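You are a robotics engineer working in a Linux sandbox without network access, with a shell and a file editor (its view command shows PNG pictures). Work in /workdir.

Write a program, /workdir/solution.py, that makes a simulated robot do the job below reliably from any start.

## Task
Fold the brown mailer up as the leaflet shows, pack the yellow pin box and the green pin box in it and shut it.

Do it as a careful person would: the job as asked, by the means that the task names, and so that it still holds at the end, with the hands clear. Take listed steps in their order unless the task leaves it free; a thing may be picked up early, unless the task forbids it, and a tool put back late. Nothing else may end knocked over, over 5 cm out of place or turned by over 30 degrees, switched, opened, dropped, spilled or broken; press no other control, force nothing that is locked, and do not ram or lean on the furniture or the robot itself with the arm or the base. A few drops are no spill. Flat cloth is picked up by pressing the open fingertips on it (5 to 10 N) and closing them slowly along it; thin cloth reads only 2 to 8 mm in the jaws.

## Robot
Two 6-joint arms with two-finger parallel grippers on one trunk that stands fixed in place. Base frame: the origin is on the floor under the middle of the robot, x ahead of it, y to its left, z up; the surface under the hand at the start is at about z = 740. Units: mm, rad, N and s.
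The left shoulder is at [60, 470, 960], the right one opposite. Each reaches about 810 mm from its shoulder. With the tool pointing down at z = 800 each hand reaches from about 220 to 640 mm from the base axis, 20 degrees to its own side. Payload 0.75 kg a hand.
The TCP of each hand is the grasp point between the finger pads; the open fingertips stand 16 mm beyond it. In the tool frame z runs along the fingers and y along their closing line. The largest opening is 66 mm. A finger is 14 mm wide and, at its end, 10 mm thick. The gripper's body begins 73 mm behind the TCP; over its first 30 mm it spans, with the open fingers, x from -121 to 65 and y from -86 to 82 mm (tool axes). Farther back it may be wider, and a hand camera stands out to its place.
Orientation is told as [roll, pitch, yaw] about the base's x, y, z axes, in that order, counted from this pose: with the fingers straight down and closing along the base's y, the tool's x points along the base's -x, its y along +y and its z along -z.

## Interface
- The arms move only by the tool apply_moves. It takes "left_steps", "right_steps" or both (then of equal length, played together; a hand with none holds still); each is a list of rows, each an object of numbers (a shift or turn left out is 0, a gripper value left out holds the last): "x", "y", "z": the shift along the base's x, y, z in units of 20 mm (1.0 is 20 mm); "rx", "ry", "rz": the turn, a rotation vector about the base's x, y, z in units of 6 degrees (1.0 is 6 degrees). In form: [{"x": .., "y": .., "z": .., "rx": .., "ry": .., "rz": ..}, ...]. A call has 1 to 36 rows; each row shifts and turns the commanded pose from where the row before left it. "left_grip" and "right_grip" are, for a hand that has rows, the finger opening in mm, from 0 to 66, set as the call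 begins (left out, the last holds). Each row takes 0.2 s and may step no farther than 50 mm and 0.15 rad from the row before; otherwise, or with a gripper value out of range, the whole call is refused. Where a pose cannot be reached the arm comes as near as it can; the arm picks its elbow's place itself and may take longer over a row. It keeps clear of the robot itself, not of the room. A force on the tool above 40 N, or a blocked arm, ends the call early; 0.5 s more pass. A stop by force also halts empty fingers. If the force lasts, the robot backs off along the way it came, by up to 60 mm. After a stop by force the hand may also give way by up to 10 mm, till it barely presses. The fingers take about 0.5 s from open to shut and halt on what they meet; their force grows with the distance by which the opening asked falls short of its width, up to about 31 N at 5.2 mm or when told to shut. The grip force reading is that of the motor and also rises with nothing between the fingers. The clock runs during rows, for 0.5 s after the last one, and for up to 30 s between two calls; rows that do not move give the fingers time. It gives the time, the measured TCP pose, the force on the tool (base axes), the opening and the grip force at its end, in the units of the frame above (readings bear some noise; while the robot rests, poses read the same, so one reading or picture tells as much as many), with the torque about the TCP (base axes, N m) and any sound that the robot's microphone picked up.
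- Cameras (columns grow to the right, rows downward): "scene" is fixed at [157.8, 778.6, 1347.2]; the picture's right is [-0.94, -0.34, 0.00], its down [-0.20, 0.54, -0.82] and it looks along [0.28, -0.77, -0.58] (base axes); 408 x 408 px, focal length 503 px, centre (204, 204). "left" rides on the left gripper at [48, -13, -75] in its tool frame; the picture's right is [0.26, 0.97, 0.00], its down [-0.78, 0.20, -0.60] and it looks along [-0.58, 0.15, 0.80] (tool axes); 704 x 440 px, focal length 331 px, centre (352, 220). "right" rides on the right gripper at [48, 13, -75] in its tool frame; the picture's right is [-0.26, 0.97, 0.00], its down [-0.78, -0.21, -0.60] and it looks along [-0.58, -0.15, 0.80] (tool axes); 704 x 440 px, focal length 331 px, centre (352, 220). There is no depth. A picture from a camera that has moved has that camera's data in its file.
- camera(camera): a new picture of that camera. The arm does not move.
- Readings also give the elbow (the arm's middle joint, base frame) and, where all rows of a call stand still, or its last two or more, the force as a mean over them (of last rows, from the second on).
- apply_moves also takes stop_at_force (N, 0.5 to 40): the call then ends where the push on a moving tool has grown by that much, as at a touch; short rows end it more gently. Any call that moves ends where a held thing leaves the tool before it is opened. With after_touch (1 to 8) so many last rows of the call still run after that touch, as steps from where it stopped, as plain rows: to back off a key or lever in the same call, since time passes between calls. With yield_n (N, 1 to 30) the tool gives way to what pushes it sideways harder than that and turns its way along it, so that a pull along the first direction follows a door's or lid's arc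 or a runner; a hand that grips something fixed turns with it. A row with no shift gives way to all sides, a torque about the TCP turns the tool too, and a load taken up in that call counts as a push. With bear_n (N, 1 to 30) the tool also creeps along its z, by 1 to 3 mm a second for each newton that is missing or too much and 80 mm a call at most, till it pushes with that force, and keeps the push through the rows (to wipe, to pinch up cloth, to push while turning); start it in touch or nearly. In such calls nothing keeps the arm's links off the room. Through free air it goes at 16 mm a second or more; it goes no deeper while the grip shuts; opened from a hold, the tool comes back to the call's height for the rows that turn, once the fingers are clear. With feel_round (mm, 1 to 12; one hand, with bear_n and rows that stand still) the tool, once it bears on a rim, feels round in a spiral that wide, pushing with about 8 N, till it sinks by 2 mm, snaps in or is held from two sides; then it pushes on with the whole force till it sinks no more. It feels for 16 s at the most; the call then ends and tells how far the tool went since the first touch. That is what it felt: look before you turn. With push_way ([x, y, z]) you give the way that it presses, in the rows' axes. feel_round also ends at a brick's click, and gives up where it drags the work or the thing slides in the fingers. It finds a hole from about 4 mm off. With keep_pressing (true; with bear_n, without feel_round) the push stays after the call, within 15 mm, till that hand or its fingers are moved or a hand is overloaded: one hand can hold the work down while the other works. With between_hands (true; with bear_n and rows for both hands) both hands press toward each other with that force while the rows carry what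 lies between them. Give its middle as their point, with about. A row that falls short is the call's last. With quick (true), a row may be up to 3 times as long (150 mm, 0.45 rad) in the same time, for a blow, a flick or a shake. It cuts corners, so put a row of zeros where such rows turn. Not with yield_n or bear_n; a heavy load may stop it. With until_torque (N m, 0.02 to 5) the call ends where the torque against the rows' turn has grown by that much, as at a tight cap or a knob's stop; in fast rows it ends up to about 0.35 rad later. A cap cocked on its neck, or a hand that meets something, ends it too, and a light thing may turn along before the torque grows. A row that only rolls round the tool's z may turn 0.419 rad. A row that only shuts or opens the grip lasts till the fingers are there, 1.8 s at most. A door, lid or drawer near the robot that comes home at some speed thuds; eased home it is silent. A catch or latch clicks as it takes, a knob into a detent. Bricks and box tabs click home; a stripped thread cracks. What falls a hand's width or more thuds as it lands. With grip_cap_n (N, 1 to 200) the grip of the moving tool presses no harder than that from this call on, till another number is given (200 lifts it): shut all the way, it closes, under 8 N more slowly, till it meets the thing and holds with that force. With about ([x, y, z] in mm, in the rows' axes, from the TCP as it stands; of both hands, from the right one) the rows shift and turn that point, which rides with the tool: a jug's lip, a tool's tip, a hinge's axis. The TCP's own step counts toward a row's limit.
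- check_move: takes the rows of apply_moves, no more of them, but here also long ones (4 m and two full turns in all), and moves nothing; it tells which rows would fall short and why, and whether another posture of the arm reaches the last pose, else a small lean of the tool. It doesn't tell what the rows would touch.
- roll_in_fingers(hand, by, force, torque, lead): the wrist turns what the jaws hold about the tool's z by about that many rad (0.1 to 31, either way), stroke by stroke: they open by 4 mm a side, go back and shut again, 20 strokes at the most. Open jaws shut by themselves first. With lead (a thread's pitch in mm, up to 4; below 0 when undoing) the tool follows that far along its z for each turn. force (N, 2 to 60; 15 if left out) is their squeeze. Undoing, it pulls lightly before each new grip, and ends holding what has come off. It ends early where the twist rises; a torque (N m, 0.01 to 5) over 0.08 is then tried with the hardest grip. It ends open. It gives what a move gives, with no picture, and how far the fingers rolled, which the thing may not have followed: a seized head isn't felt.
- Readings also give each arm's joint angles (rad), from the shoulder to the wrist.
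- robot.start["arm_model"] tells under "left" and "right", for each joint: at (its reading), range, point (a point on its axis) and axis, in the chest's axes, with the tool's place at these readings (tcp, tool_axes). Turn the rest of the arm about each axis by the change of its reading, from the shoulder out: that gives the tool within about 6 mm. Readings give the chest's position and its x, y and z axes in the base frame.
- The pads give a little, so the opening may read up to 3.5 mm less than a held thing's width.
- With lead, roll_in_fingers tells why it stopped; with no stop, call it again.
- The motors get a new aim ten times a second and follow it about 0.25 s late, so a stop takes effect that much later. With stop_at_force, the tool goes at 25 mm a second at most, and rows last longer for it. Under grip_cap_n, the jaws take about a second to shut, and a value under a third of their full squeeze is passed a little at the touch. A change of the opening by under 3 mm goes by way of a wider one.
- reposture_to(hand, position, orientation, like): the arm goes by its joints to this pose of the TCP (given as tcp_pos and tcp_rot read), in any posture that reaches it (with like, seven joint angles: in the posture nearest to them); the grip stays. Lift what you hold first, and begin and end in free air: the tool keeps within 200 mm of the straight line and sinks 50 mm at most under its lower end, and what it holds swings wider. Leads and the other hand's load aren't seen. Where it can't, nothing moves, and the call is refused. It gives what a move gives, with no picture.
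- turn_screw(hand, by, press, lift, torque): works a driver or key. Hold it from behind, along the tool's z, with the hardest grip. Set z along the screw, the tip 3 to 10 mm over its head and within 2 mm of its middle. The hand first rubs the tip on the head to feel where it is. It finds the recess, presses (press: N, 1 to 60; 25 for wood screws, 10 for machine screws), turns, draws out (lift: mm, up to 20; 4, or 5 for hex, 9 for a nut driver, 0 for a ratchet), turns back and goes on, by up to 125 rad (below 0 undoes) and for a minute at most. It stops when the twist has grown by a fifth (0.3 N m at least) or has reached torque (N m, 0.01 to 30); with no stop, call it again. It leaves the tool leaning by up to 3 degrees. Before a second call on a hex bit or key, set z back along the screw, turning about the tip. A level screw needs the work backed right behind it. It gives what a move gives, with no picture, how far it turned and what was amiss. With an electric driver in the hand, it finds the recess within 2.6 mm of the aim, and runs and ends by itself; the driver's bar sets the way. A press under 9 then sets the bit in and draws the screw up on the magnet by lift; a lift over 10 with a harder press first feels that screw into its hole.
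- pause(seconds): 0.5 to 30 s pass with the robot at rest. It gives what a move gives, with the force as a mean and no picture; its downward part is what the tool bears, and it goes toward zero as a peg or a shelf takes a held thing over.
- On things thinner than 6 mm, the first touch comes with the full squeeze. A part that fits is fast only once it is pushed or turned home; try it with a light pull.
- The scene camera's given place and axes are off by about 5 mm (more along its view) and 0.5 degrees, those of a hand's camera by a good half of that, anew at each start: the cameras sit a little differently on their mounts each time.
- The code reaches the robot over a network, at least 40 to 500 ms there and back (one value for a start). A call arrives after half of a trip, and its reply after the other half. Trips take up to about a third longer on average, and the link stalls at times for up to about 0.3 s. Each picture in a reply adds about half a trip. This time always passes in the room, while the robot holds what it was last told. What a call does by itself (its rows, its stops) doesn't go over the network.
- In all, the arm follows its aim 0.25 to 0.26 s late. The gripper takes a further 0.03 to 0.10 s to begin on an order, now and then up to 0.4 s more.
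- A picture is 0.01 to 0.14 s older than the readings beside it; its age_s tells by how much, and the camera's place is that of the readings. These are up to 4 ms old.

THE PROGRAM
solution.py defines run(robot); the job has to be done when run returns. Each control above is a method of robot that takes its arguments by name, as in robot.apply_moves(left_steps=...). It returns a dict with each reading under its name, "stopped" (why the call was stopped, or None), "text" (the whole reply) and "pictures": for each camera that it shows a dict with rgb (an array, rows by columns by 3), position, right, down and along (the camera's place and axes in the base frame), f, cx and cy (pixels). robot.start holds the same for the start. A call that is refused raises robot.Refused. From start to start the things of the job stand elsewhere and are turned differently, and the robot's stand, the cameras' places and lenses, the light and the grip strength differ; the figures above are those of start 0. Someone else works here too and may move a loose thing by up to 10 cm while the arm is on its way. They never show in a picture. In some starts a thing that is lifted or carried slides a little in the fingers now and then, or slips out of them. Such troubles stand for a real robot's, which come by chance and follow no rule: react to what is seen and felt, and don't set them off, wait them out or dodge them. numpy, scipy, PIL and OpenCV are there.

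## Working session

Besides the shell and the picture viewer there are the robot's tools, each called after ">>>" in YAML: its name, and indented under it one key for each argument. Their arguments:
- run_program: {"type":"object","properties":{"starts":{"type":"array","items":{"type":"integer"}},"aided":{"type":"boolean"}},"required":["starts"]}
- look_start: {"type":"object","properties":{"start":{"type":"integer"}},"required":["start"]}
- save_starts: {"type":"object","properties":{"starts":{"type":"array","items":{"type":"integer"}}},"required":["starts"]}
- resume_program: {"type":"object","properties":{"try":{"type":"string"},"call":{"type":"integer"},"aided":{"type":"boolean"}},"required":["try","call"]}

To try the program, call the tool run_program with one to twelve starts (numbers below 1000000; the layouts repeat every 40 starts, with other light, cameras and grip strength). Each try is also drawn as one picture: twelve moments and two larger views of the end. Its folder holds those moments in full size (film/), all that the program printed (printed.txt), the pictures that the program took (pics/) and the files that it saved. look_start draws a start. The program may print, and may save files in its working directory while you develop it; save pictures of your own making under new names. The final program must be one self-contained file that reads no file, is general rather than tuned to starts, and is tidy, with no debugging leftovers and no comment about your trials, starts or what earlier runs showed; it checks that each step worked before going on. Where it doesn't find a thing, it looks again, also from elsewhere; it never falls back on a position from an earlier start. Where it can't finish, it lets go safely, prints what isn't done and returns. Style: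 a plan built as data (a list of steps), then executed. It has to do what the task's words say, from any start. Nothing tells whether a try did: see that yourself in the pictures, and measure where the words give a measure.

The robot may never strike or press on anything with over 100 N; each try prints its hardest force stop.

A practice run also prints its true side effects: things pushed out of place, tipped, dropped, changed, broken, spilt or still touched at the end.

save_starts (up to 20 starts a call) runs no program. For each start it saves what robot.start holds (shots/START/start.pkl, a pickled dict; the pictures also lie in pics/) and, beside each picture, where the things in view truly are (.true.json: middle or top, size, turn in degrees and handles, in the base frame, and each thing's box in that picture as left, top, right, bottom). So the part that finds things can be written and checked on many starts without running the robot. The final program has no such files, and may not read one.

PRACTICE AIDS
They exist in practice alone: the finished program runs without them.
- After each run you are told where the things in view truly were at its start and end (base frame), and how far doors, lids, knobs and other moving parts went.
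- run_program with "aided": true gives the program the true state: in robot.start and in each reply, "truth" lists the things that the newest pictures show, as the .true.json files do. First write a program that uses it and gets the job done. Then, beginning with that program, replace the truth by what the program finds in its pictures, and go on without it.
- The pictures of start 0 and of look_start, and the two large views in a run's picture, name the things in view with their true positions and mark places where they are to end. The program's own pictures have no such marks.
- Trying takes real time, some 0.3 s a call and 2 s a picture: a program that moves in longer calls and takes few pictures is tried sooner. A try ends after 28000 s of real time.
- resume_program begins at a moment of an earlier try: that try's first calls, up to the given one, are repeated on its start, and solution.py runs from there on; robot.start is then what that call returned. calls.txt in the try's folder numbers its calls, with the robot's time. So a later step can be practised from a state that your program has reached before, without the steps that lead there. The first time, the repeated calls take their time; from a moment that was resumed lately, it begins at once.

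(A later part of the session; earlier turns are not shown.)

View /workdir/dev/m0.png

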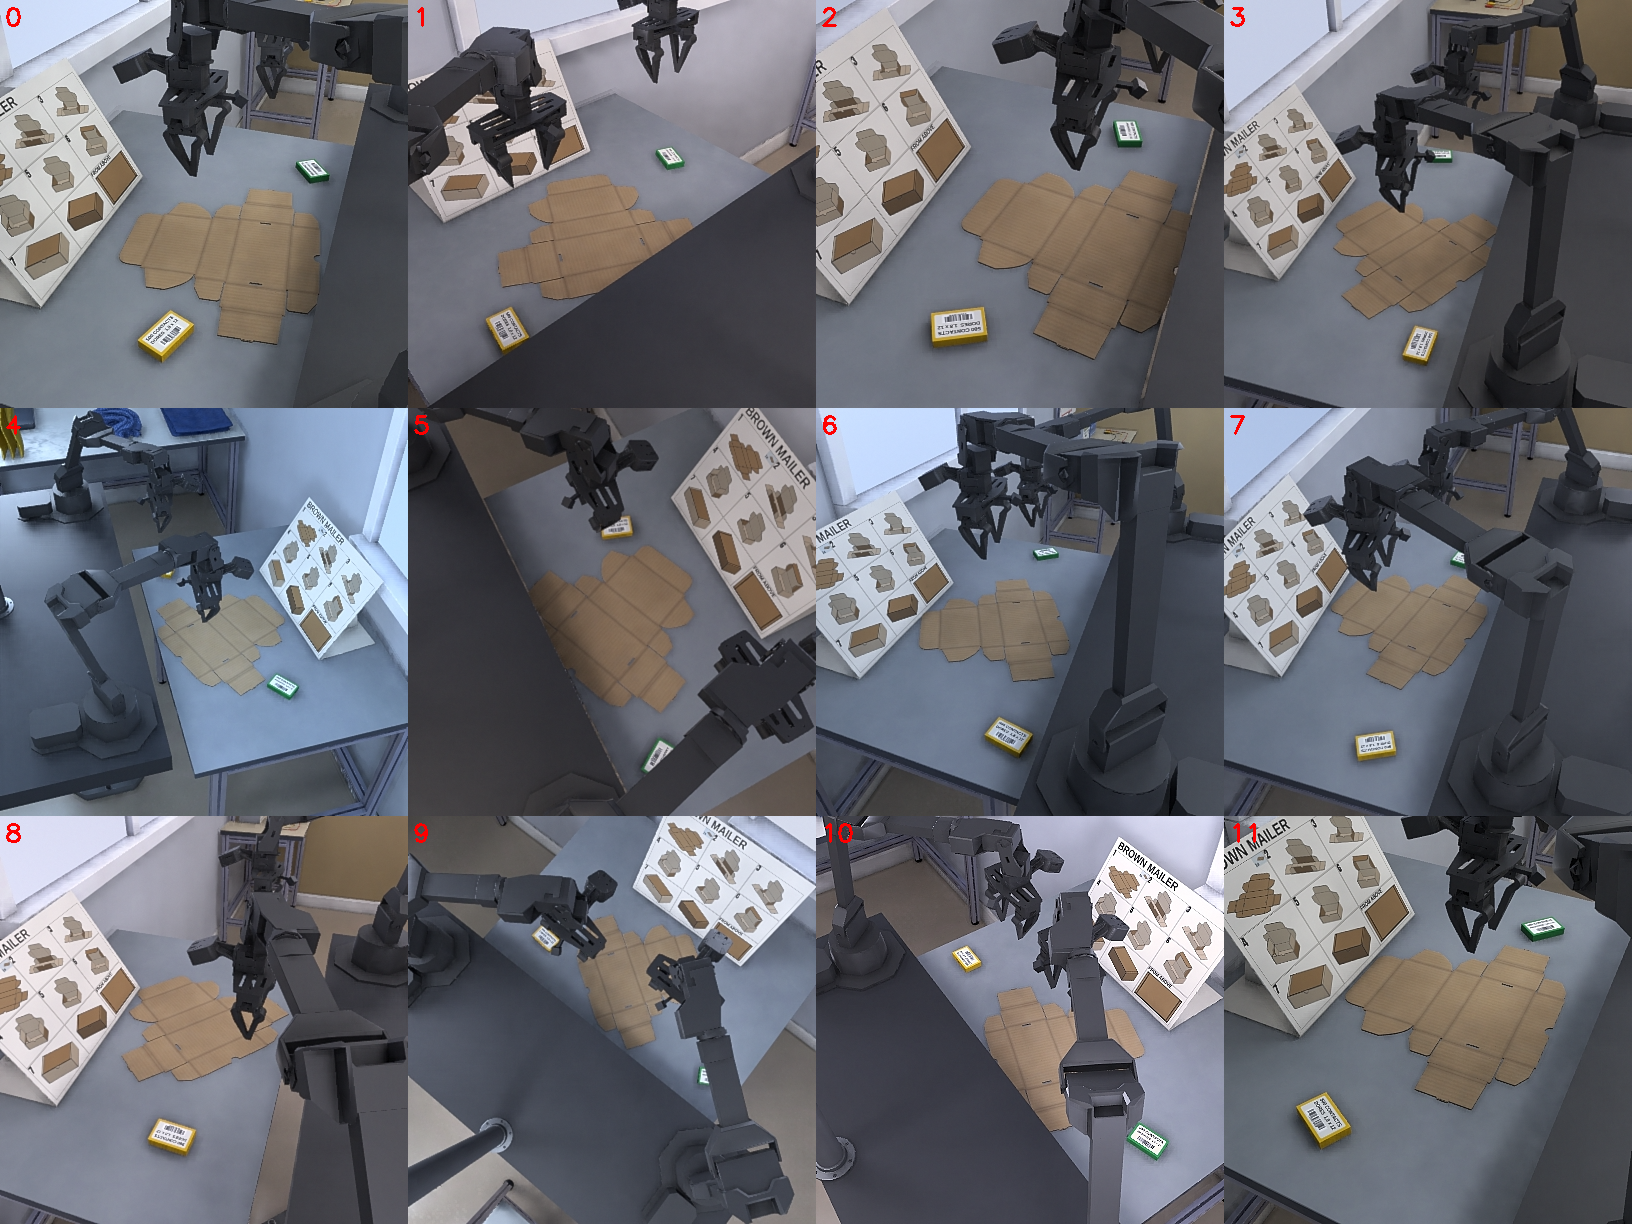

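View /workdir/dev/m12.png

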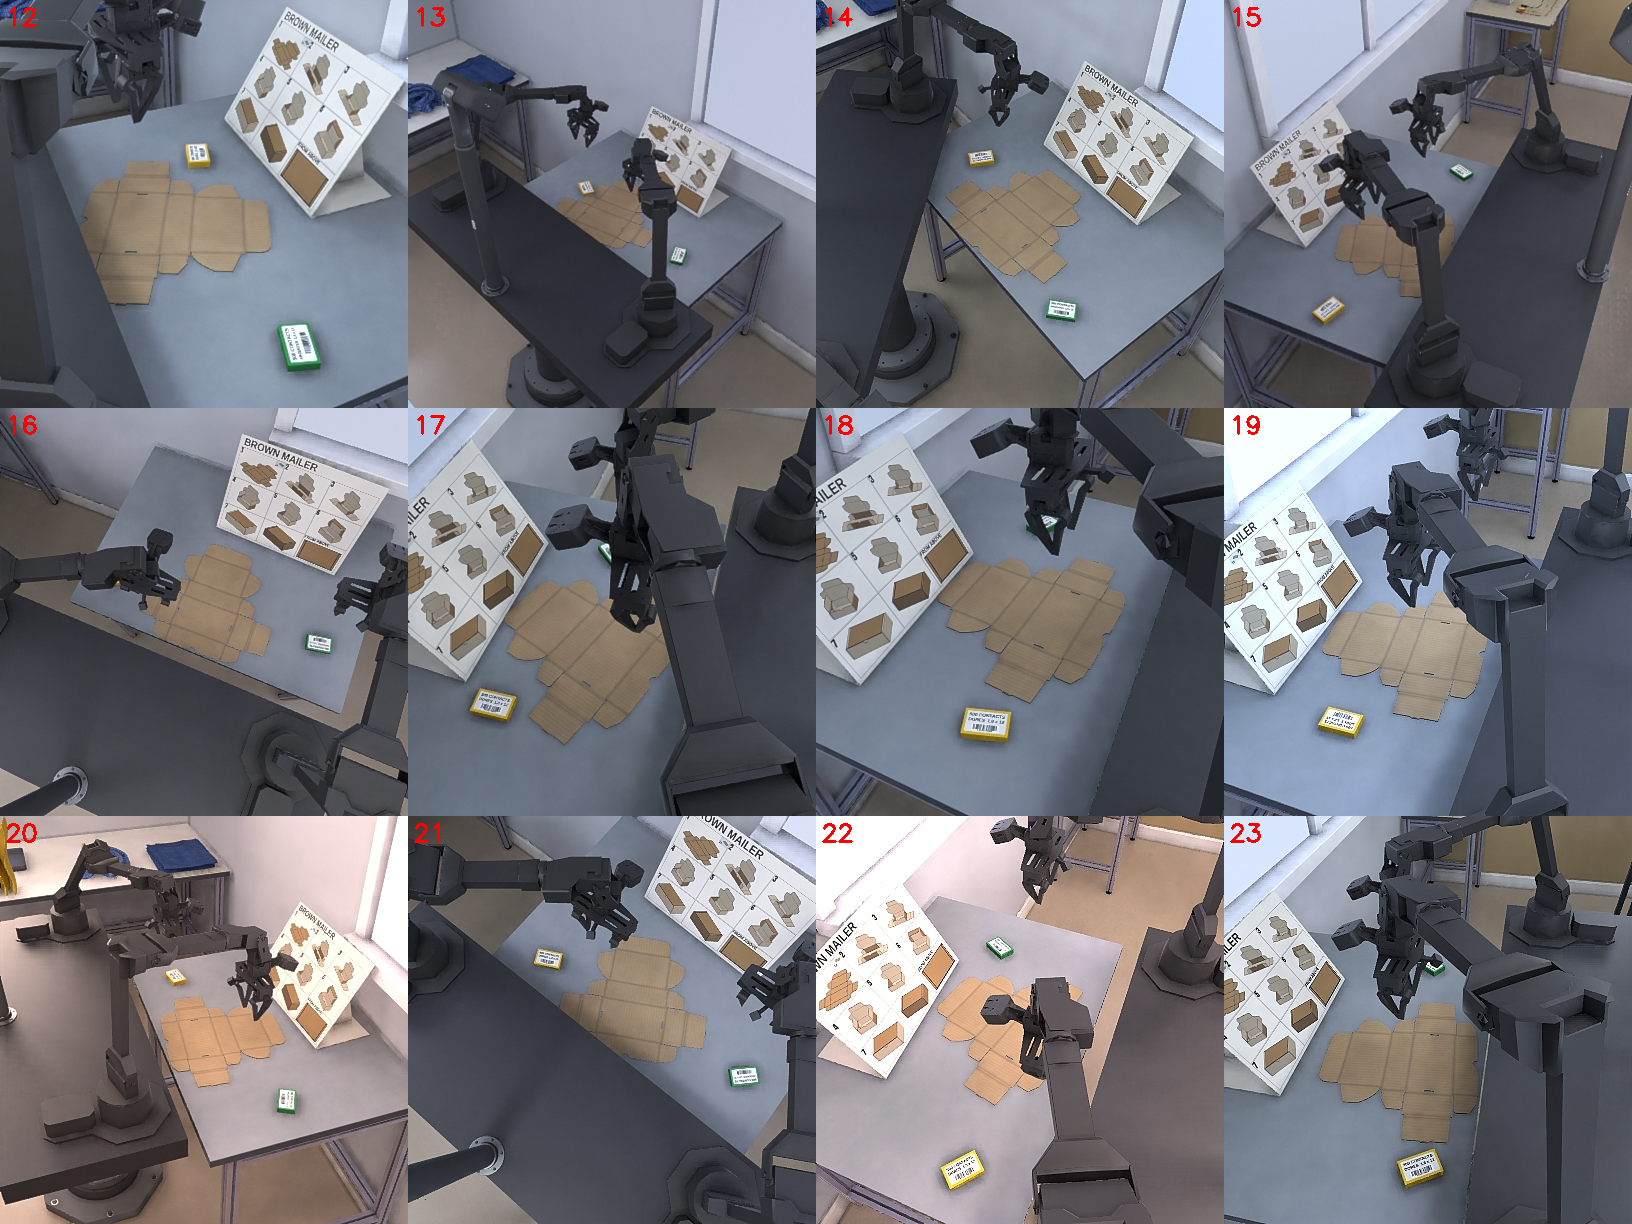

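```bash
cd /workdir; cat > dev/geo.py <<'E'
import pickle,json,numpy as np,cv2,collections
D=collections.defaultdict(lambda: collections.defaultdict(list))
for i in range(40):
    T={}
    for c in ['scene','left','right']:
        for t in json.load(open(f'shots/{i}/pics/000_{c}.true.json'))['things']: T[t['name']]=t
    m=T['brown mailer']; c=np.array(m['centre'])
    # yaw from wall pivots
    a=np.radians(m['yaw']+90)
    if 'brown mailer lid' in T:
        d=np.array(T['brown mailer lid']['centre'])-c; a=np.arctan2(d[1],d[0])
    R=np.array([[np.cos(a),np.sin(a),0],[-np.sin(a),np.cos(a),0],[0,0,1]])
    for n,t in T.items():
        if not n.startswith('brown'): continue
        for k in ['centre','pivot','top']:
            if k in t: D[n][k].append(R@(np.array(t[k])-c))
        if 'handles' in t: 
            for j,h in enumerate(t['handles']): D[n]['h%d'%j].append(R@(np.array(h)-c))
        if 'axis' in t: D[n]['axis'].append(R@np.array(t['axis'])); D[n]['so'].append(t['shut_open'])
for n in sorted(D):
    print(n, {k:np.round(np.mean(v,0),1).tolist() for k,v in D[n].items()}, len(D[n]['centre']))
# leaflet
s=pickle.load(open('shots/21/start.pkl','rb'))
E
python3 dev/geo.py
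cat > dev/mont2.py <<'E'
import pickle,json,numpy as np,cv2
ims=[]
for i in range(12):
    s=pickle.load(open(f'shots/{i}/start.pkl','rb'))
    for c in ['left']:
        im=s['pictures'][c]['rgb'][::-1,::-1,::-1].copy()
        cv2.putText(im,str(i),(5,25),0,0.8,(0,0,255),2)
        ims.append(cv2.resize(im,(528,330)))
cv2.imwrite(f'dev/m.png',np.vstack([np.hstack(ims[r*3:r*3+3]) for r in range(4)]))
E
python3 dev/mont2.py
```

```text
brown mailer {'centre': [0.0, 0.0, 0.0]} 40
brown mailer back wall {'centre': [79.1, 0.0, 0.0], 'pivot': [51.5, 0.1, 0.0], 'axis': [0.0, -1.0, 0.0], 'so': [90.0, 0.0]} 36
brown mailer front wall {'centre': [-78.7, -0.1, 0.0], 'pivot': [-51.5, 0.0, 0.0], 'axis': [-0.0, 1.0, 0.0], 'so': [90.0, 0.0]} 31
brown mailer inside {'top': [4.0, -0.1, 2.0]} 0
brown mailer left back ear {'centre': [77.5, 112.3, 0.0], 'pivot': [79.7, 89.8, 0.0], 'h0': [73.8, 129.4, 0.0], 'axis': [1.0, 0.0, 0.0], 'so': [90.0, 0.0]} 36
brown mailer left front ear {'centre': [-77.6, 112.2, 0.0], 'pivot': [-79.8, 89.8, 0.0], 'h0': [-73.8, 129.3, 0.0], 'axis': [1.0, 0.0, 0.0], 'so': [90.0, 0.0]} 31
brown mailer left inner wall {'centre': [-0.0, 181.7, 0.0], 'pivot': [0.0, 155.1, 0.0], 'h0': [-0.1, 201.2, 0.0], 'axis': [1.0, 0.0, 0.0], 'so': [90.0, 0.0]} 36
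brown mailer left lid wing {'centre': [157.0, 102.0, 0.0], 'pivot': [154.7, 82.0, 0.0], 'h0': [167.4, 120.1, 0.0], 'axis': [1.0, 0.0, 0.0], 'so': [90.0, 0.0]} 27
brown mailer left outer wall {'centre': [0.0, 121.0, 0.0], 'pivot': [-0.1, 93.2, 0.0], 'axis': [1.0, 0.0, 0.0], 'so': [90.0, 0.0]} 39
brown mailer left wall top {'centre': [-0.1, 151.8, 0.0], 'pivot': [-0.1, 148.2, 0.0], 'axis': [1.0, 0.0, 0.0], 'so': [90.0, 0.0]} 38
brown mailer lid {'centre': [156.5, -0.0, 0.0], 'pivot': [106.3, -0.0, 0.0], 'axis': [0.0, -1.0, 0.0], 'so': [90.0, 0.0]} 16
brown mailer right back ear {'centre': [77.6, -112.4, 0.0], 'pivot': [79.7, -89.9, 0.0], 'h0': [73.8, -129.4, 0.0], 'axis': [-1.0, -0.0, 0.0], 'so': [90.0, 0.0]} 32
brown mailer right front ear {'centre': [-77.6, -112.4, 0.0], 'pivot': [-79.8, -89.8, 0.0], 'h0': [-73.8, -129.5, 0.0], 'axis': [-1.0, -0.0, 0.0], 'so': [90.0, 0.0]} 27
brown mailer right inner wall {'centre': [0.1, -181.8, 0.0], 'pivot': [0.0, -155.3, 0.0], 'h0': [0.0, -201.2, 0.0], 'axis': [-1.0, -0.0, 0.0], 'so': [90.0, 0.0]} 36
brown mailer right lid wing {'centre': [156.9, -101.8, 0.0], 'pivot': [154.8, -81.9, 0.0], 'h0': [167.4, -120.0, 0.0], 'axis': [-1.0, -0.0, 0.0], 'so': [90.0, 0.0]} 19
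brown mailer right outer wall {'centre': [-0.0, -121.1, 0.0], 'pivot': [0.1, -93.3, 0.0], 'axis': [-1.0, -0.0, 0.0], 'so': [90.0, 0.0]} 35
brown mailer right wall top {'centre': [0.1, -151.9, 0.0], 'pivot': [0.1, -148.3, 0.0], 'axis': [-1.0, -0.0, 0.0], 'so': [90.0, 0.0]} 35
brown mailer tuck flap {'centre': [230.0, -0.0, 0.0], 'pivot': [206.1, 0.2, 0.0], 'h0': [246.1, 0.1, 0.0], 'axis': [0.0, -1.0, 0.0], 'so': [90.0, 0.0]} 7
```

View /workdir/dev/m.png

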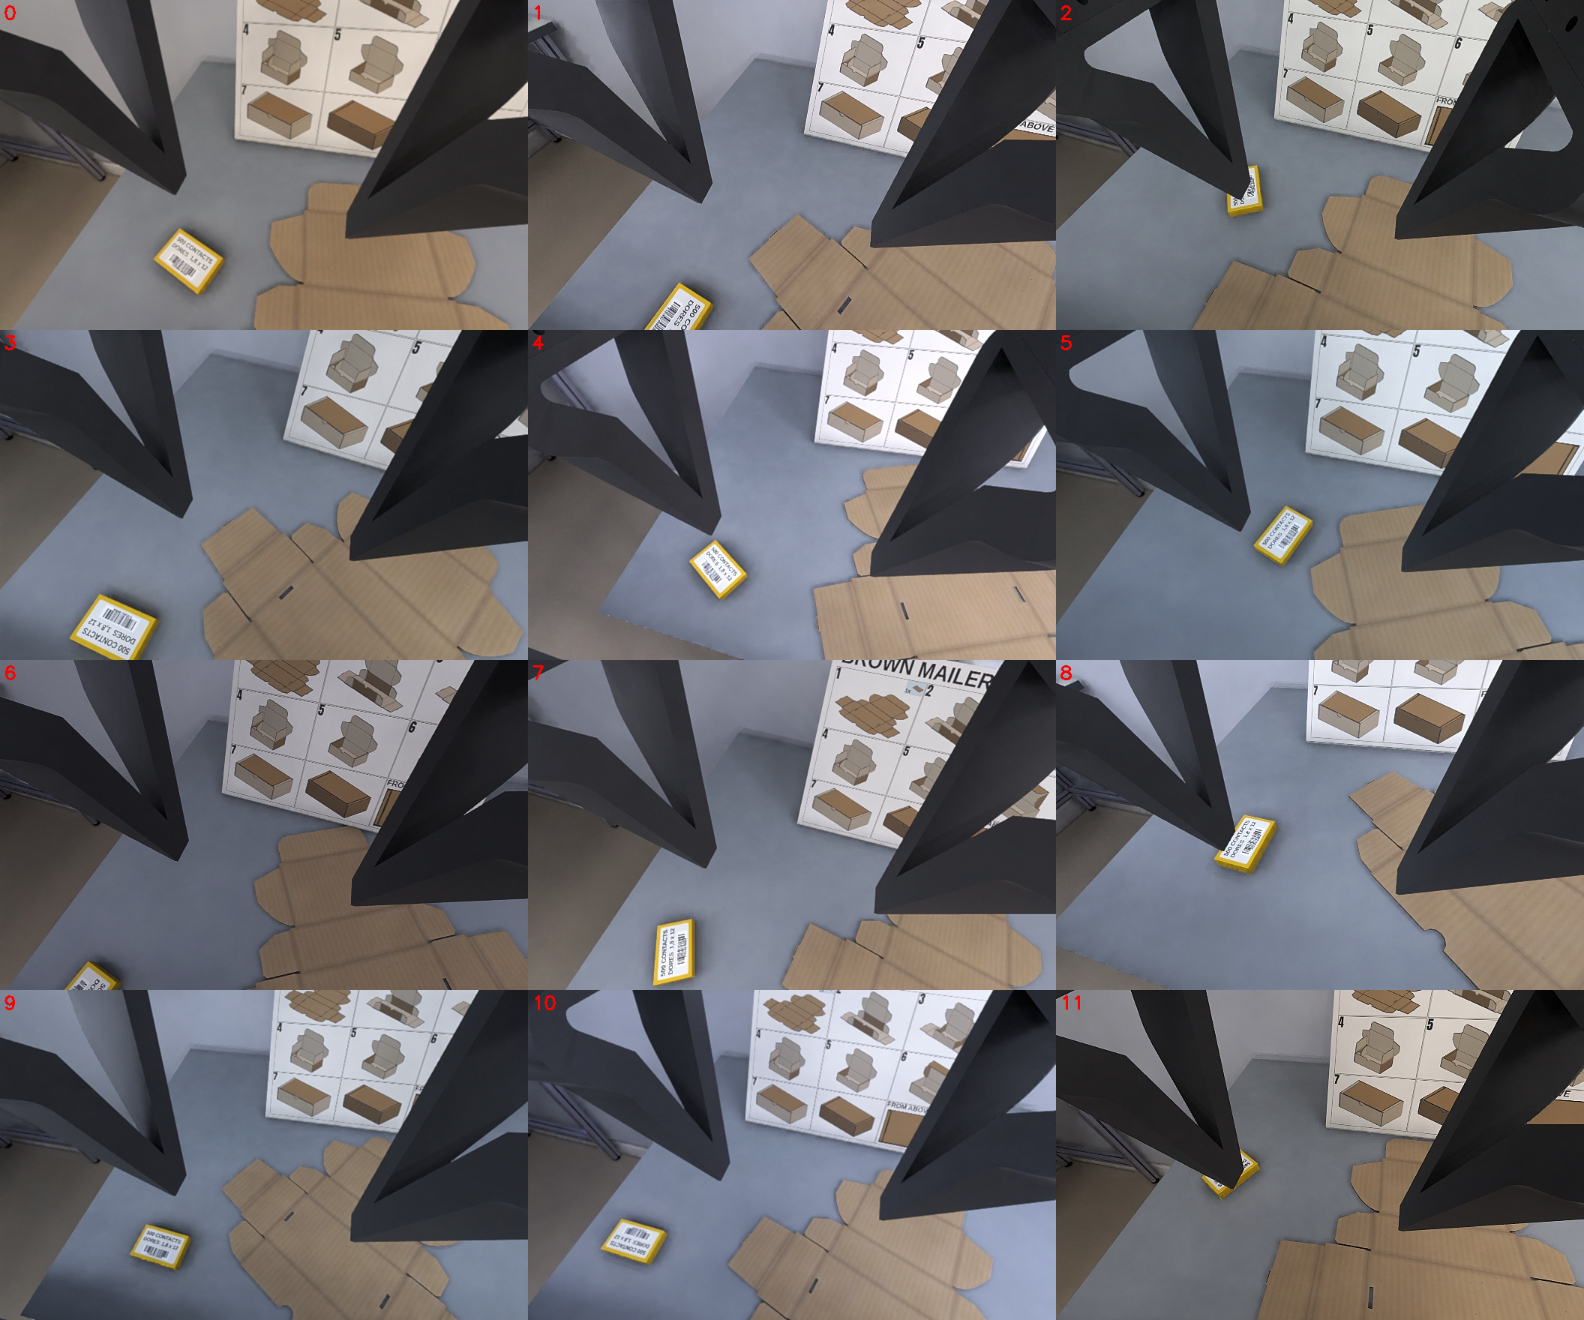

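```bash
cd /workdir; cat > dev/base.py <<'E'
import numpy as np, cv2, pickle
from scipy.spatial.transform import Rotation as Rot
R0=np.diag([-1.,1.,-1.])
def rpy2R(r): return Rot.from_euler('xyz',r).as_matrix()@R0
def R2rpy(R): return Rot.from_matrix(R@R0.T).as_euler('xyz')
def rv(v): return Rot.from_rotvec(v).as_matrix()
def Rz(d): return rv([0,0,np.radians(d)])
def Ry(d): return rv([0,np.radians(d),0])
def Rx(d): return rv([np.radians(d),0,0])
class Bot:
    def __init__(s,robot):
        s.r=robot; s.last=robot.start
        s.p={h:np.array(s.last[h+'_tcp_pos']) for h in('left','right')}
        s.R={h:rpy2R(s.last[h+'_tcp_rot']) for h in('left','right')}
        s.n=0
    def rows(s,h,p,R,n):
        d=(p-s.p[h])/n/20; w=Rot.from_matrix(R@s.R[h].T).as_rotvec()/n/np.radians(6)
        s.p[h]=p.copy(); s.R[h]=R.copy()
        return [dict(x=d[0],y=d[1],z=d[2],rx=w[0],ry=w[1],rz=w[2]) for _ in range(n)]
    def go(s,step=30,**kw):
        T={h:kw.pop(h) for h in('left','right') if h in kw}
        n=1
        for h,(p,R) in T.items():
            n=max(n,int(np.ceil(np.linalg.norm(np.array(p)-s.p[h])/step)),int(np.ceil(Rot.from_matrix(R@s.R[h].T).magnitude()/0.13)))
        a={h+'_steps':s.rows(h,np.array(p,float),R,n) for h,(p,R) in T.items()}
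        s.last=s.r.apply_moves(**a,**kw)
        for h in T:
            print(h,'cmd',np.round(s.p[h],1),'got',s.last[h+'_tcp_pos'],'rerr',np.round(np.degrees(Rot.from_matrix(rpy2R(s.last[h+'_tcp_rot'])@s.R[h].T).as_rotvec()),1),'F',s.last[h+'_force'],s.last['stopped'],'t',s.last['time'])
        return s.last
E
cat dev/base.py > solution.py; cat >> solution.py <<'E'
def run(robot):
    b=Bot(robot)
    r=b.go(left=([430,80,1000],Ry(-25)@R0),right=([335,-250,1000],R0),left_grip=66,right_grip=0)
    print(r['text']); print(r.keys(), r['pictures'].keys())
    c=robot.camera(camera='left'); print(c.keys())
    r=b.go(left=([480,40,950],Ry(-45)@R0))
    r=b.go(left=([480,100,980],Ry(-55)@R0),left_grip=0)
    r=b.go(left=([480,100,1020],Ry(-55)@R0),left_grip=0)
    r=b.go(left=([350,100,1000],Ry(10)@R0),left_grip=0)
    r=b.go(left=([320,100,1000],Ry(25)@R0),left_grip=66)
    r=b.go(left=([320,100,900],Ry(0)@R0),left_grip=66)
    r=b.go(left=([320,100,900],Ry(0)@R0),left_grip=66)
    r=b.go(left=([320,100,900],Ry(0)@R0),left_grip=0)
    print(r['text'])
    print(robot.check_move(left_steps=[dict(x=-5,z=-5),dict(x=-5),dict(rz=15),dict(rz=15),dict(y=-20)]))
E
```

```text
(no output)
```

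>>> run_program:
  starts: [0]
  aided: true

```text
start 0: the program ran to its end; ended at 12 s after 11 calls; force stops 0; side effects: none; picture: runs/004_start0/film.png
truly, at the start (base frame, mm): brown mailer middle [300.0, 71.0, 741.0], turned -81.0 degrees; yellow pin box middle [385.0, 315.0, 748.0], turned -108.0 degrees; brown mailer inside top [304.0, 71.0, 743.0], turned -81.0 degrees; green pin box middle [259.0, -239.0, 748.0], turned -54.0 degrees; brown mailer right inner wall middle [327.0, -109.0, 741.0], turned to -0.0 degrees (shut 90.0, open 0.0); brown mailer right wall top middle [322.0, -79.0, 741.0], turned to -0.0 degrees (shut 90.0, open 0.0); brown mailer left back ear middle [360.0, 193.0, 741.0], turned to 0.0 degrees (shut 90.0, open 0.0); brown mailer right outer wall middle [318.0, -49.0, 741.0], turned to -0.0 degrees (shut 90.0, open 0.0); brown mailer left lid wing middle [440.0, 195.0, 741.0], turned to 0.0 degrees (shut 90.0, open 0.0); brown mailer right back ear middle [393.0, -29.0, 741.0], turned to 0.0 degrees (shut 90.0, open 0.0); brown mailer left outer wall middle [282.0, 191.0, 741.0], turned to -0.0 degrees (shut 90.0, open 0.0); brown mailer left wall top middle [277.0, 221.0, 741.0], turned to -0.0 degrees (shut 90.0, open 0.0); brown mailer right front ear middle [240.0, -52.0, 741.0], turned to -0.0 degrees (shut 90.0, open 0.0); brown mailer left inner wall middle [273.0, 251.0, 741.0], turned to -0.0 degrees (shut 90.0, open 0.0); brown mailer back wall middle [378.0, 83.0, 741.0], turned to -0.0 degrees (shut 90.0, open 0.0); brown mailer lid middle [454.0, 94.0, 741.0], turned to -0.0 degrees (shut 90.0, open 0.0)
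truly, at the end (base frame, mm): brown mailer middle [300.0, 71.0, 741.0], turned -81.0 degrees; yellow pin box middle [385.0, 315.0, 748.0], turned -108.0 degrees; brown mailer inside top [304.0, 71.0, 743.0], turned -81.0 degrees; green pin box middle [259.0, -239.0, 748.0], turned -54.0 degrees; brown mailer back wall middle [378.0, 83.0, 741.0], turned to -0.0 degrees (shut 90.0, open 0.0); brown mailer left outer wall middle [282.0, 191.0, 741.0], turned to -0.0 degrees (shut 90.0, open 0.0); brown mailer left back ear middle [360.0, 193.0, 741.0], turned to 0.0 degrees (shut 90.0, open 0.0); brown mailer front wall middle [222.0, 59.0, 741.0], turned to 0.0 degrees (shut 90.0, open 0.0); brown mailer left wall top middle [277.0, 221.0, 741.0], turned to -0.0 degrees (shut 90.0, open 0.0); brown mailer left front ear middle [206.0, 170.0, 741.0], turned to -0.0 degrees (shut 90.0, open 0.0); brown mailer lid middle [454.0, 94.0, 741.0], turned to -0.0 degrees (shut 90.0, open 0.0); brown mailer left lid wing middle [440.0, 195.0, 741.0], turned to 0.0 degrees (shut 90.0, open 0.0); brown mailer left inner wall middle [273.0, 251.0, 741.0], turned to -0.0 degrees (shut 90.0, open 0.0); brown mailer right back ear middle [393.0, -29.0, 741.0], turned to 0.0 degrees (shut 90.0, open 0.0); brown mailer right outer wall middle [318.0, -49.0, 741.0], turned to -0.0 degrees (shut 90.0, open 0.0); brown mailer right front ear middle [240.0, -52.0, 741.0], turned to -0.0 degrees (shut 90.0, open 0.0)
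truly, parts that move: brown mailer right inner wall turns from 90 (shut) to 0 (open) degrees: -0 at the start, -0 to -0 on the way, -0 at the end; brown mailer right wall top turns from 90 (shut) to 0 (open) degrees: -0 at the start, -0 to -0 on the way, -0 at the end; brown mailer left back ear turns from 90 (shut) to 0 (open) degrees: 0 at the start, 0 to 0 on the way, 0 at the end; brown mailer right outer wall turns from 90 (shut) to 0 (open) degrees: -0 at the start, -0 to -0 on the way, -0 at the end; brown mailer left lid wing turns from 90 (shut) to 0 (open) degrees: 0 at the start, 0 to 0 on the way, 0 at the end; brown mailer right back ear turns from 90 (shut) to 0 (open) degrees: 0 at the start, 0 to 0 on the way, 0 at the end; brown mailer left outer wall turns from 90 (shut) to 0 (open) degrees: -0 at the start, -0 to -0 on the way, -0 at the end; brown mailer left wall top turns from 90 (shut) to 0 (open) degrees: -0 at the start, -0 to -0 on the way, -0 at the end
6.0]}, {'name': 'brown mailer back wall', 'centre': [378.0, 83.0, 741.0], 'moves': 'turns', 'axis': [0.15, -0.99, 0.0], 'pivot': [351.0, 79.0, 741.0], 'now': -0.0, 'shut_open': [90.0, 0.0]}, {'name': 'brown mailer left outer wall', 'centre': [282.0, 191.0, 741.0], 'moves': 'turns', 'axis': [0.99, 0.15, 0.0], 'pivot': [286.0, 163.0, 741.0], 'now': -0.0, 'shut_open': [90.0, 0.0]}, {'name': 'brown mailer left back ear', 'centre': [360.0, 193.0, 741.0], 'handles': [[353.0, 210.0, 741.0]], 'moves': 'turns', 'axis': [0.99, 0.15, 0.0], 'pivot': [365.0, 172.0, 741.0], 'now': 0.0, 'shut_open': [90.0, 0.0]}, {'name': 'brown mailer front wall', 'centre': [222.0, 59.0, 741.0], 'moves': 'turns', 'axis': [-0.15, 0.99, 0.0], 'pivot': [249.0, 63.0, 741.0], 'now': 0.0, 'shut_open': [90.0, 0.0]}, {'name': 'brown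 mailer left wall top', 'centre': [277.0, 221.0, 741.0], 'moves': 'turns', 'axis': [0.99, 0.15, 0.0], 'pivot': [278.0, 218.0, 741.0], 'now': -0.0, 'shut_open': [90.0, 0.0]}, {'name': 'brown mailer left front ear', 'centre': [206.0, 170.0, 741.0], 'handles': [[208.0, 188.0, 741.0]], 'moves': 'turns', 'axis': [0.99, 0.15, 0.0], 'pivot': [207.0, 148.0, 741.0], 'now': -0.0, 'shut_open': [90.0, 0.0]}, {'name': 'brown mailer lid', 'centre': [454.0, 94.0, 741.0], 'moves': 'turns', 'axis': [0.15, -0.99, 0.0], 'pivot': [405.0, 87.0, 741.0], 'now': -0.0, 'shut_open': [90.0, 0.0]}, {'name': 'brown mailer left lid wing', 'centre': [440.0, 195.0, 741.0], 'handles': [[448.0, 214.0, 741.0]], 'moves': 'turns', 'axis': [0.99, 0.15, 0.0], 'pivot': [441.0, 175.0, 741.0], 'now': 0.0, 'shut_open': [90.0, 0.0]}, {'name': 'brown mailer left inner wall', 'centre': [273.0, 251.0, 741.0], 'handles': [[270.0, 270.0, 741.0]], 'moves': 'turns', 'axis': [0.99, 0.15, 0.0], 'pivot': [277.0, 224.0, 741.0], 'now': -0.0, 'shut_open': [90.0, 0.0]}, {'name': 'brown mailer right back ear', 'centre': [393.0, -29.0, 741.0], 'handles': [[392.0, -46.0, 741.0]], 'moves': 'turns', 'axis': [-0.99, -0.15, 0.0], 'pivot': [392.0, -6.0, 741.0], 'now': 0.0, 'shut_open': [90.0, 0.0]}, {'name': 'brown mailer right outer wall', 'centre': [318.0, -49.0, 741.0], 'moves': 'turns', 'axis': [-0.99, -0.15, 0.0], 'pivot': [313.0, -21.0, 741.0], 'now': -0.0, 'shut_open': [90.0, 0.0]}, {'name': 'brown mailer right front ear', 'centre': [240.0, -52.0, 741.0], 'handles': [[246.0, -68.0, 741.0]], 'moves': 'turns', 'axis': [-0.99, -0.15, 0.0], 'pivot': [234.0, -30.0, 741.0], 'now': -0.0, 'shut_open': [90.0, 0.0]}], 'pictures': {}}
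```

```bash
cd /workdir; cut -c1-400 runs/004_start0/printed.txt | head -70; ls runs/004_start0 runs/004_start0/*/; cat runs/004_start0/calls.txt | cut -c1-200
```

```text
left cmd [ 430.   80. 1000.] got [427.0, 83.2, 1001.9] rerr [ 0.1  0.5 -0.4] F [-9.0, 15.1, -3.2] None t 1.6
right cmd [ 335. -250. 1000.] got [337.2, -245.7, 999.6] rerr [-0.4  0.9  0. ] F [11.9, 10.3, 3.7] None t 1.6
time: 1.6
left_tcp_pos: [427.0, 83.2, 1001.9]
left_tcp_rot: [0.002, -0.428, -0.007]
left_force: [-9.0, 15.1, -3.2]
left_ft_torque: [0.22, 0.34, 0.1]
left_grip_width: 65.9
left_grasp_force: 0.0
left_joint angles: [0.937, 0.436, 0.0, 1.213, -0.36, 1.248, 1.004]
left_elbow: [167.5, 323.3, 1207.5]
right_tcp_pos: [337.2, -245.7, 999.6]
right_tcp_rot: [-0.007, 0.015, 0.0]
right_force: [11.9, 10.3, 3.7]
right_ft_torque: [-0.35, 0.24, -0.04]
right_grip_width: 0.0
right_grasp_force: 24.5
right_joint angles: [0.677, 0.021, 0.0, 1.749, 0.005, 1.389, 0.675]
right_elbow: [114.1, -428.9, 1262.9]
left joints allow a turn about the tool's z of: [4.014, -1.92]
right joints allow a turn about the tool's z of: [2.269, -3.665]
chest position: [-0.1, 0.0, 960.0]
chest axes: [[1.0, 0.0, 0.0], [0.0, 1.0, 0.0], [0.0, 0.0, 1.0]]
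dict_keys(['stopped', 'text', 'time', 'left_tcp_pos', 'left_tcp_rot', 'left_force', 'left_ft_torque', 'left_grip_width', 'left_grasp_force', 'left_joint angles', 'left_elbow', 'right_tcp_pos', 'right_tcp_rot', 'right_force', 'right_ft_torque', 'right_grip_width', 'right_grasp_force', 'right_joint angles', 'right_elbow', "left joints allow a turn about the tool's z of", "right joints allow a turn a
dict_keys(['stopped', 'text', 'taken', 'truth', 'pictures'])
left cmd [480.  40. 950.] got [479.9, 42.5, 952.4] rerr [-0.1  0.3 -0.2] F [-3.6, 6.4, 3.2] None t 2.9
left cmd [480. 100. 980.] got [479.5, 98.1, 963.3] rerr [ 1.7  1.2 -0.4] F [9.4, -15.4, -3.5] None t 4.1
left cmd [ 480.  100. 1020.] got [479.2, 99.1, 997.0] rerr [ 2.1  1.2 -0.8] F [0.6, -1.7, -8.4] None t 5.0
left cmd [ 350.  100. 1000.] got [349.1, 102.0, 1001.0] rerr [ 0. -1.  0.] F [-13.4, 14.2, -5.0] None t 7.4
left cmd [ 320.  100. 1000.] got [319.4, 101.7, 1001.9] rerr [-0.1 -1.   0.1] F [-13.1, 12.2, -5.1] None t 8.6
left cmd [320. 100. 900.] got [319.4, 104.8, 887.5] rerr [ 1.3  1.1 -0. ] F [11.1, -14.7, -4.0] None t 10.0
left cmd [320. 100. 900.] got [319.4, 105.0, 887.2] rerr [ 1.2  0.9 -0. ] F [10.9, -13.7, -3.4] None t 10.7
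left cmd [320. 100. 900.] got [319.7, 105.2, 887.4] rerr [ 1.3  0.6 -0. ] F [6.8, -6.4, -4.3] None t 11.9
time: 11.9
left_tcp_pos: [319.7, 105.2, 887.4]
left_tcp_rot: [0.023, 0.01, 0.0]
left_force: [6.8, -6.4, -4.3]
left_mean force: [7.29, -8.6, -4.26]
left_ft_torque: [-0.02, 0.13, -0.01]
left_grip_width: 0.2
left_grasp_force: 22.4
left_joint angles: [0.955, 0.428, 0.0, 1.56, -0.003, 1.18, 0.955]
left_elbow: [163.8, 325.3, 1206.6]
right_tcp_pos: [336.2, -247.2, 999.2]
right_tcp_rot: [-0.007, 0.017, -0.002]
right_force: [6.6, 6.6, 1.2]
right_mean force: [7.6, 6.6, 0.82]
right_ft_torque: [-0.2, 0.12, 0.01]
right_grip_width: 0.0
right_grasp_force: 24.8
right_joint angles: [0.675, 0.016, 0.0, 1.756, 0.007, 1.388, 0.674]
right_elbow: [112.6, -430.3, 1258.7]
left joints allow a turn about the tool's z of: [4.014, -2.094]
chest position: [-0.1, 0.0, 960.0]
chest axes: [[1.0, 0.0, 0.0], [0.0, 1.0, 0.0], [0.0, 0.0, 1.0]]
{'stopped': None, 'text': "left hand would fall short: row 2, 3, 4, 5 (row 2: the arm would meet the robot's body; short by 71.0 mm and 0.0 rad; no clear posture reaches the last pose from here)", 'left hand would fall short': "row 2, 3, 4, 5 (row 2: the arm would meet the robot's body; short by 71.0 mm and 0.0 rad; no clear posture reaches the last pose from here)", 'truth': [{'name': 'brown mail
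runs/004_start0:
calls.txt
film
film.png
pics
printed.txt
solution.py

runs/004_start0/film/:
00_0s.png
01_0s.png
02_5s.png
03_5s.png
04_5s.png
05_5s.png
06_11s.png
07_11s.png
08_11s.png
09_11s.png
10_12s.png
11_12s.png

runs/004_start0/pics/:
000_left.json
000_left.png
000_right.json
000_right.png
000_scene.json
000_scene.png
002_left.json
002_left.png
1 1.6 s apply_moves
2 1.7 s camera
3 2.9 s apply_moves
4 4.1 s apply_moves
5 5.0 s apply_moves
6 7.4 s apply_moves
7 8.6 s apply_moves
8 10.0 s apply_moves
9 10.7 s apply_moves
10 11.9 s apply_moves
11 11.9 s check_move
```

View /workdir/runs/004_start0/film.png

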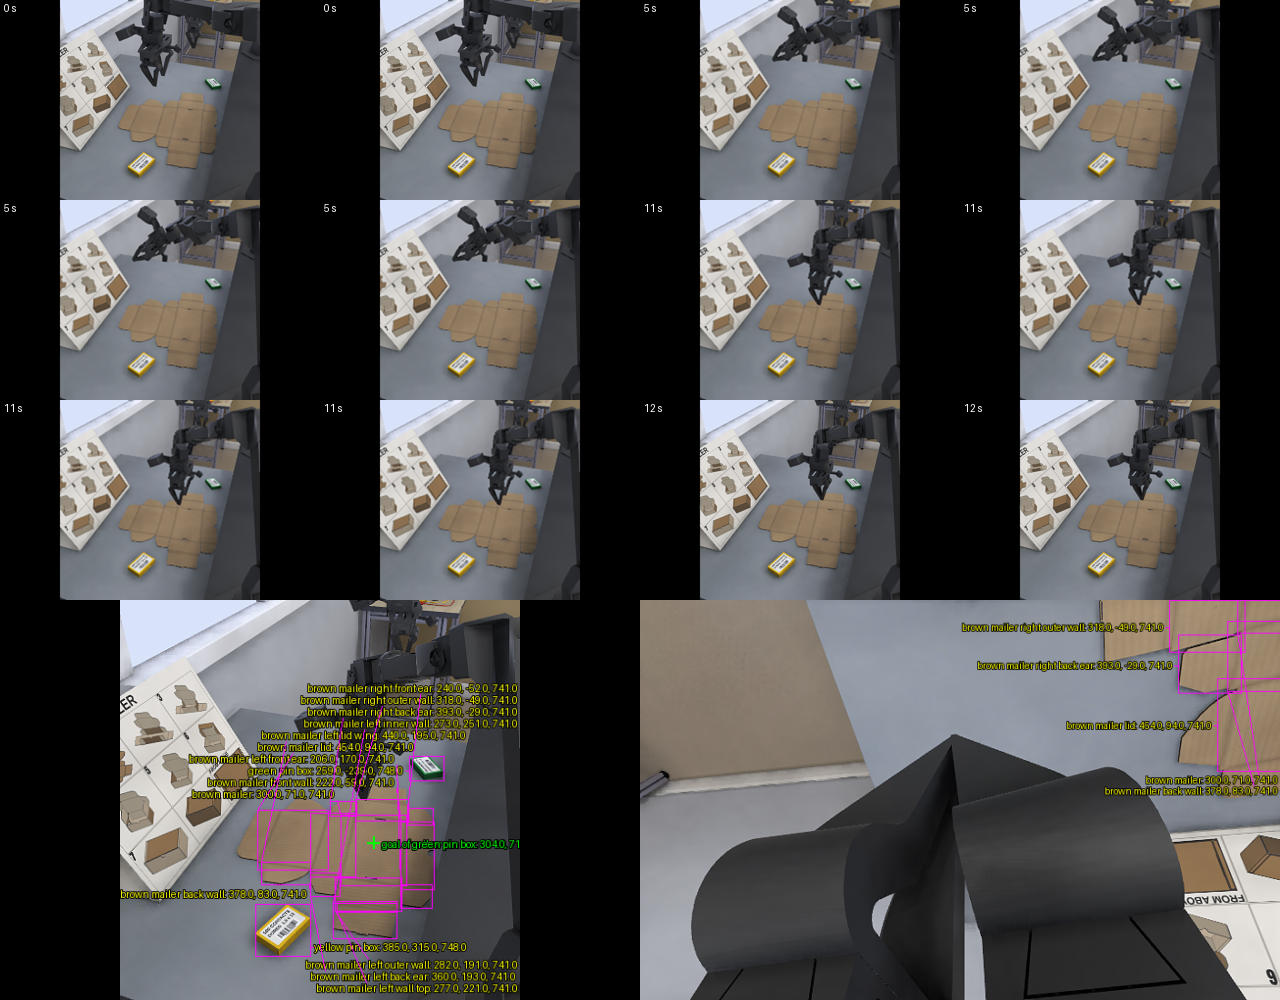

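```bash
cd /workdir; cat dev/base.py > solution.py; cat >> solution.py <<'E'
def run(robot):
    b=Bot(robot)
    L=[([480,40,950],Ry(-45)),([480,100,950],Ry(-65)),([470,130,940],Ry(-75)),([470,130,900],Ry(-65)),([470,20,900],Ry(-65)),([470,20,940],Ry(-75)),([400,100,1000],Ry(0)),([350,100,1000],Ry(0)),([280,100,1000],Ry(0)),([260,100,900],Ry(0)),([260,200,850],Ry(0)),([260,200,850],Rz(-60)),([360,100,850],Rz(-60))]
    b.go(right=([335,-300,1000],R0))
    out=[]
    for p,R in L:
        r=b.go(left=(p,R@R0),left_grip=66)
        c=robot.camera(camera='left'); out.append((r,c))
    pickle.dump(out,open('out.pkl','wb'))
E
```

```text
(no output)
```

>>> run_program:
  starts: [0]

```text
start 0: the program ran to its end; ended at 22 s after 27 calls; force stops 0; side effects: none; picture: runs/005_start0/film.png
truly, at the start (base frame, mm): brown mailer middle [300.0, 71.0, 741.0], turned -81.0 degrees; yellow pin box middle [385.0, 315.0, 748.0], turned -108.0 degrees; brown mailer inside top [304.0, 71.0, 743.0], turned -81.0 degrees; green pin box middle [259.0, -239.0, 748.0], turned -54.0 degrees; brown mailer right inner wall middle [327.0, -109.0, 741.0], turned to -0.0 degrees (shut 90.0, open 0.0); brown mailer right wall top middle [322.0, -79.0, 741.0], turned to -0.0 degrees (shut 90.0, open 0.0); brown mailer left back ear middle [360.0, 193.0, 741.0], turned to 0.0 degrees (shut 90.0, open 0.0); brown mailer right outer wall middle [318.0, -49.0, 741.0], turned to -0.0 degrees (shut 90.0, open 0.0); brown mailer left lid wing middle [440.0, 195.0, 741.0], turned to 0.0 degrees (shut 90.0, open 0.0); brown mailer right back ear middle [393.0, -29.0, 741.0], turned to 0.0 degrees (shut 90.0, open 0.0); brown mailer left outer wall middle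 [282.0, 191.0, 741.0], turned to -0.0 degrees (shut 90.0, open 0.0); brown mailer left wall top middle [277.0, 221.0, 741.0], turned to -0.0 degrees (shut 90.0, open 0.0); brown mailer right front ear middle [240.0, -52.0, 741.0], turned to -0.0 degrees (shut 90.0, open 0.0); brown mailer left inner wall middle [273.0, 251.0, 741.0], turned to -0.0 degrees (shut 90.0, open 0.0); brown mailer back wall middle [378.0, 83.0, 741.0], turned to -0.0 degrees (shut 90.0, open 0.0); brown mailer lid middle [454.0, 94.0, 741.0], turned to -0.0 degrees (shut 90.0, open 0.0)
truly, at the end (base frame, mm): brown mailer middle [300.0, 71.0, 741.0], turned -81.0 degrees; yellow pin box middle [385.0, 315.0, 748.0], turned -108.0 degrees; brown mailer inside top [304.0, 71.0, 743.0], turned -81.0 degrees; green pin box middle [259.0, -239.0, 748.0], turned -54.0 degrees; brown mailer back wall middle [378.0, 83.0, 741.0], turned to -0.0 degrees (shut 90.0, open 0.0); brown mailer left back ear middle [360.0, 193.0, 741.0], turned to 0.0 degrees (shut 90.0, open 0.0); brown mailer lid middle [454.0, 94.0, 741.0], turned to -0.0 degrees (shut 90.0, open 0.0); brown mailer left outer wall middle [282.0, 191.0, 741.0], turned to -0.0 degrees (shut 90.0, open 0.0); brown mailer left lid wing middle [440.0, 195.0, 741.0], turned to 0.0 degrees (shut 90.0, open 0.0); brown mailer right back ear middle [393.0, -29.0, 741.0], turned to 0.0 degrees (shut 90.0, open 0.0); brown mailer left wall top middle [277.0, 221.0, 741.0], turned to -0.0 degrees (shut 90.0, open 0.0); brown mailer front wall middle [222.0, 59.0, 741.0], turned to 0.0 degrees (shut 90.0, open 0.0); brown mailer right lid wing middle [470.0, -7.0, 741.0], turned to 0.0 degrees (shut 90.0, open 0.0); brown mailer right outer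 wall middle [318.0, -49.0, 741.0], turned to -0.0 degrees (shut 90.0, open 0.0); brown mailer tuck flap middle [527.0, 105.0, 741.0], turned to -0.0 degrees (shut 90.0, open 0.0); brown mailer left front ear middle [206.0, 170.0, 741.0], turned to -0.0 degrees (shut 90.0, open 0.0)
truly, parts that move: brown mailer right inner wall turns from 90 (shut) to 0 (open) degrees: -0 at the start, -0 to -0 on the way, -0 at the end; brown mailer right wall top turns from 90 (shut) to 0 (open) degrees: -0 at the start, -0 to -0 on the way, -0 at the end; brown mailer left back ear turns from 90 (shut) to 0 (open) degrees: 0 at the start, 0 to 0 on the way, 0 at the end; brown mailer right outer wall turns from 90 (shut) to 0 (open) degrees: -0 at the start, -0 to -0 on the way, -0 at the end; brown mailer left lid wing turns from 90 (shut) to 0 (open) degrees: 0 at the start, 0 to 0 on the way, 0 at the end; brown mailer right back ear turns from 90 (shut) to 0 (open) degrees: 0 at the start, 0 to 0 on the way, 0 at the end; brown mailer left outer wall turns from 90 (shut) to 0 (open) degrees: -0 at the start, -0 to -0 on the way, -0 at the end; brown mailer left wall top turns from 90 (shut) to 0 (open) degrees: -0 at the start, -0 to -0 on the way, -0 at the end
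right cmd [ 335. -300. 1000.] got [336.2, -297.6, 1000.2] rerr [ 0.   0.6 -0.2] F [12.7, 8.1, 4.6] None t 2.0
left cmd [480.  40. 950.] got [477.5, 45.8, 949.3] rerr [ 0.4  0.3 -0.4] F [-9.2, 15.7, 0.4] None t 4.0
left cmd [480. 100. 950.] got [480.4, 99.4, 932.1] rerr [ 1.6  1.2 -0.4] F [7.8, -14.4, -8.4] None t 5.2
left cmd [470. 130. 940.] got [471.4, 131.6, 924.0] rerr [ 1.9  1.2 -0.4] F [8.6, -11.9, -8.6] None t 6.3
left cmd [470. 130. 900.] got [468.1, 133.2, 897.7] rerr [ 0.6 -0.4 -0.7] F [-6.5, 8.6, 2.4] None t 7.4
left cmd [470.  20. 900.] got [470.0, 26.2, 899.5] rerr [ 0.3 -0.4 -0.9] F [-6.1, 14.2, 4.6] None t 8.8
left cmd [470.  20. 940.] got [470.7, 24.2, 924.4] rerr [ 1.6  0.6 -0.7] F [7.0, -10.9, -4.4] None t 9.9
left cmd [ 400.  100. 1000.] got [398.3, 100.3, 1003.3] rerr [-0.1 -0.7 -0.2] F [-13.9, 15.7, -6.7] None t 12.8
left cmd [ 350.  100. 1000.] got [351.0, 100.2, 986.2] rerr [ 1.3  0.8 -0.1] F [13.5, -16.8, 2.6] None t 13.8
left cmd [ 280.  100. 1000.] got [282.5, 97.7, 989.9] rerr [ 1.3  0.5 -0.1] F [10.2, -16.4, 2.4] None t 15.1
left cmd [260. 100. 900.] got [262.9, 101.2, 907.6] rerr [-0.6 -0.7 -0. ] F [1.3, -1.1, 5.2] None t 16.6
left cmd [260. 200. 850.] got [258.4, 203.7, 844.4] rerr [ 1.   0.4 -0. ] F [7.4, -11.1, -5.5] None t 18.1
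left cmd [260. 200. 850.] got [256.1, 205.0, 844.9] rerr [0.8 1.5 0.2] F [3.1, -5.0, -6.5] None t 20.5
left cmd [360. 100. 850.] got [358.0, 103.0, 850.8] rerr [-0.9  0.6  0.3] F [-10.9, 10.9, 0.7] None t 22.2
```

```bash
cd /workdir; cat > dev/sheet.py <<'E'
import sys,glob,cv2,numpy as np,os
# sheet.py out cols scale rot files...
out,cols,sc,rot=sys.argv[1],int(sys.argv[2]),float(sys.argv[3]),int(sys.argv[4])
ims=[]
for f in sys.argv[5:]:
    im=cv2.imread(f)
    if rot and im.shape[1]==704: im=im[::-1,::-1].copy()
    im=cv2.resize(im,None,fx=sc,fy=sc,interpolation=cv2.INTER_AREA if sc<1 else cv2.INTER_CUBIC)
    cv2.putText(im,os.path.basename(f)[:-4],(5,18),0,0.55,(0,255,255),2)
    ims.append(im)
H=max(i.shape[0] for i in ims);W=max(i.shape[1] for i in ims)
rows=(len(ims)+cols-1)//cols
S=np.zeros((rows*H,cols*W,3),np.uint8)
for k,i in enumerate(ims): S[k//cols*H:k//cols*H+i.shape[0],k%cols*W:k%cols*W+i.shape[1]]=i
cv2.imwrite(out,S)
E
ls runs/005_start0/pics/*.png; python3 dev/sheet.py dev/s.png 2 1 1 $(ls runs/005_start0/pics/*_left.png | sed -n 2,7p);python3 dev/sheet.py dev/s2.png 2 1 1 $(ls runs/005_start0/pics/*_left.png | sed -n 9,14p)
```

```text
runs/005_start0/pics/000_left.png
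runs/005_start0/pics/000_right.png
runs/005_start0/pics/000_scene.png
runs/005_start0/pics/003_left.png
runs/005_start0/pics/006_left.png
runs/005_start0/pics/008_left.png
runs/005_start0/pics/010_left.png
runs/005_start0/pics/012_left.png
runs/005_start0/pics/014_left.png
runs/005_start0/pics/017_left.png
runs/005_start0/pics/019_left.png
runs/005_start0/pics/021_left.png
runs/005_start0/pics/023_left.png
runs/005_start0/pics/026_left.png
runs/005_start0/pics/028_left.png
runs/005_start0/pics/030_left.png
```

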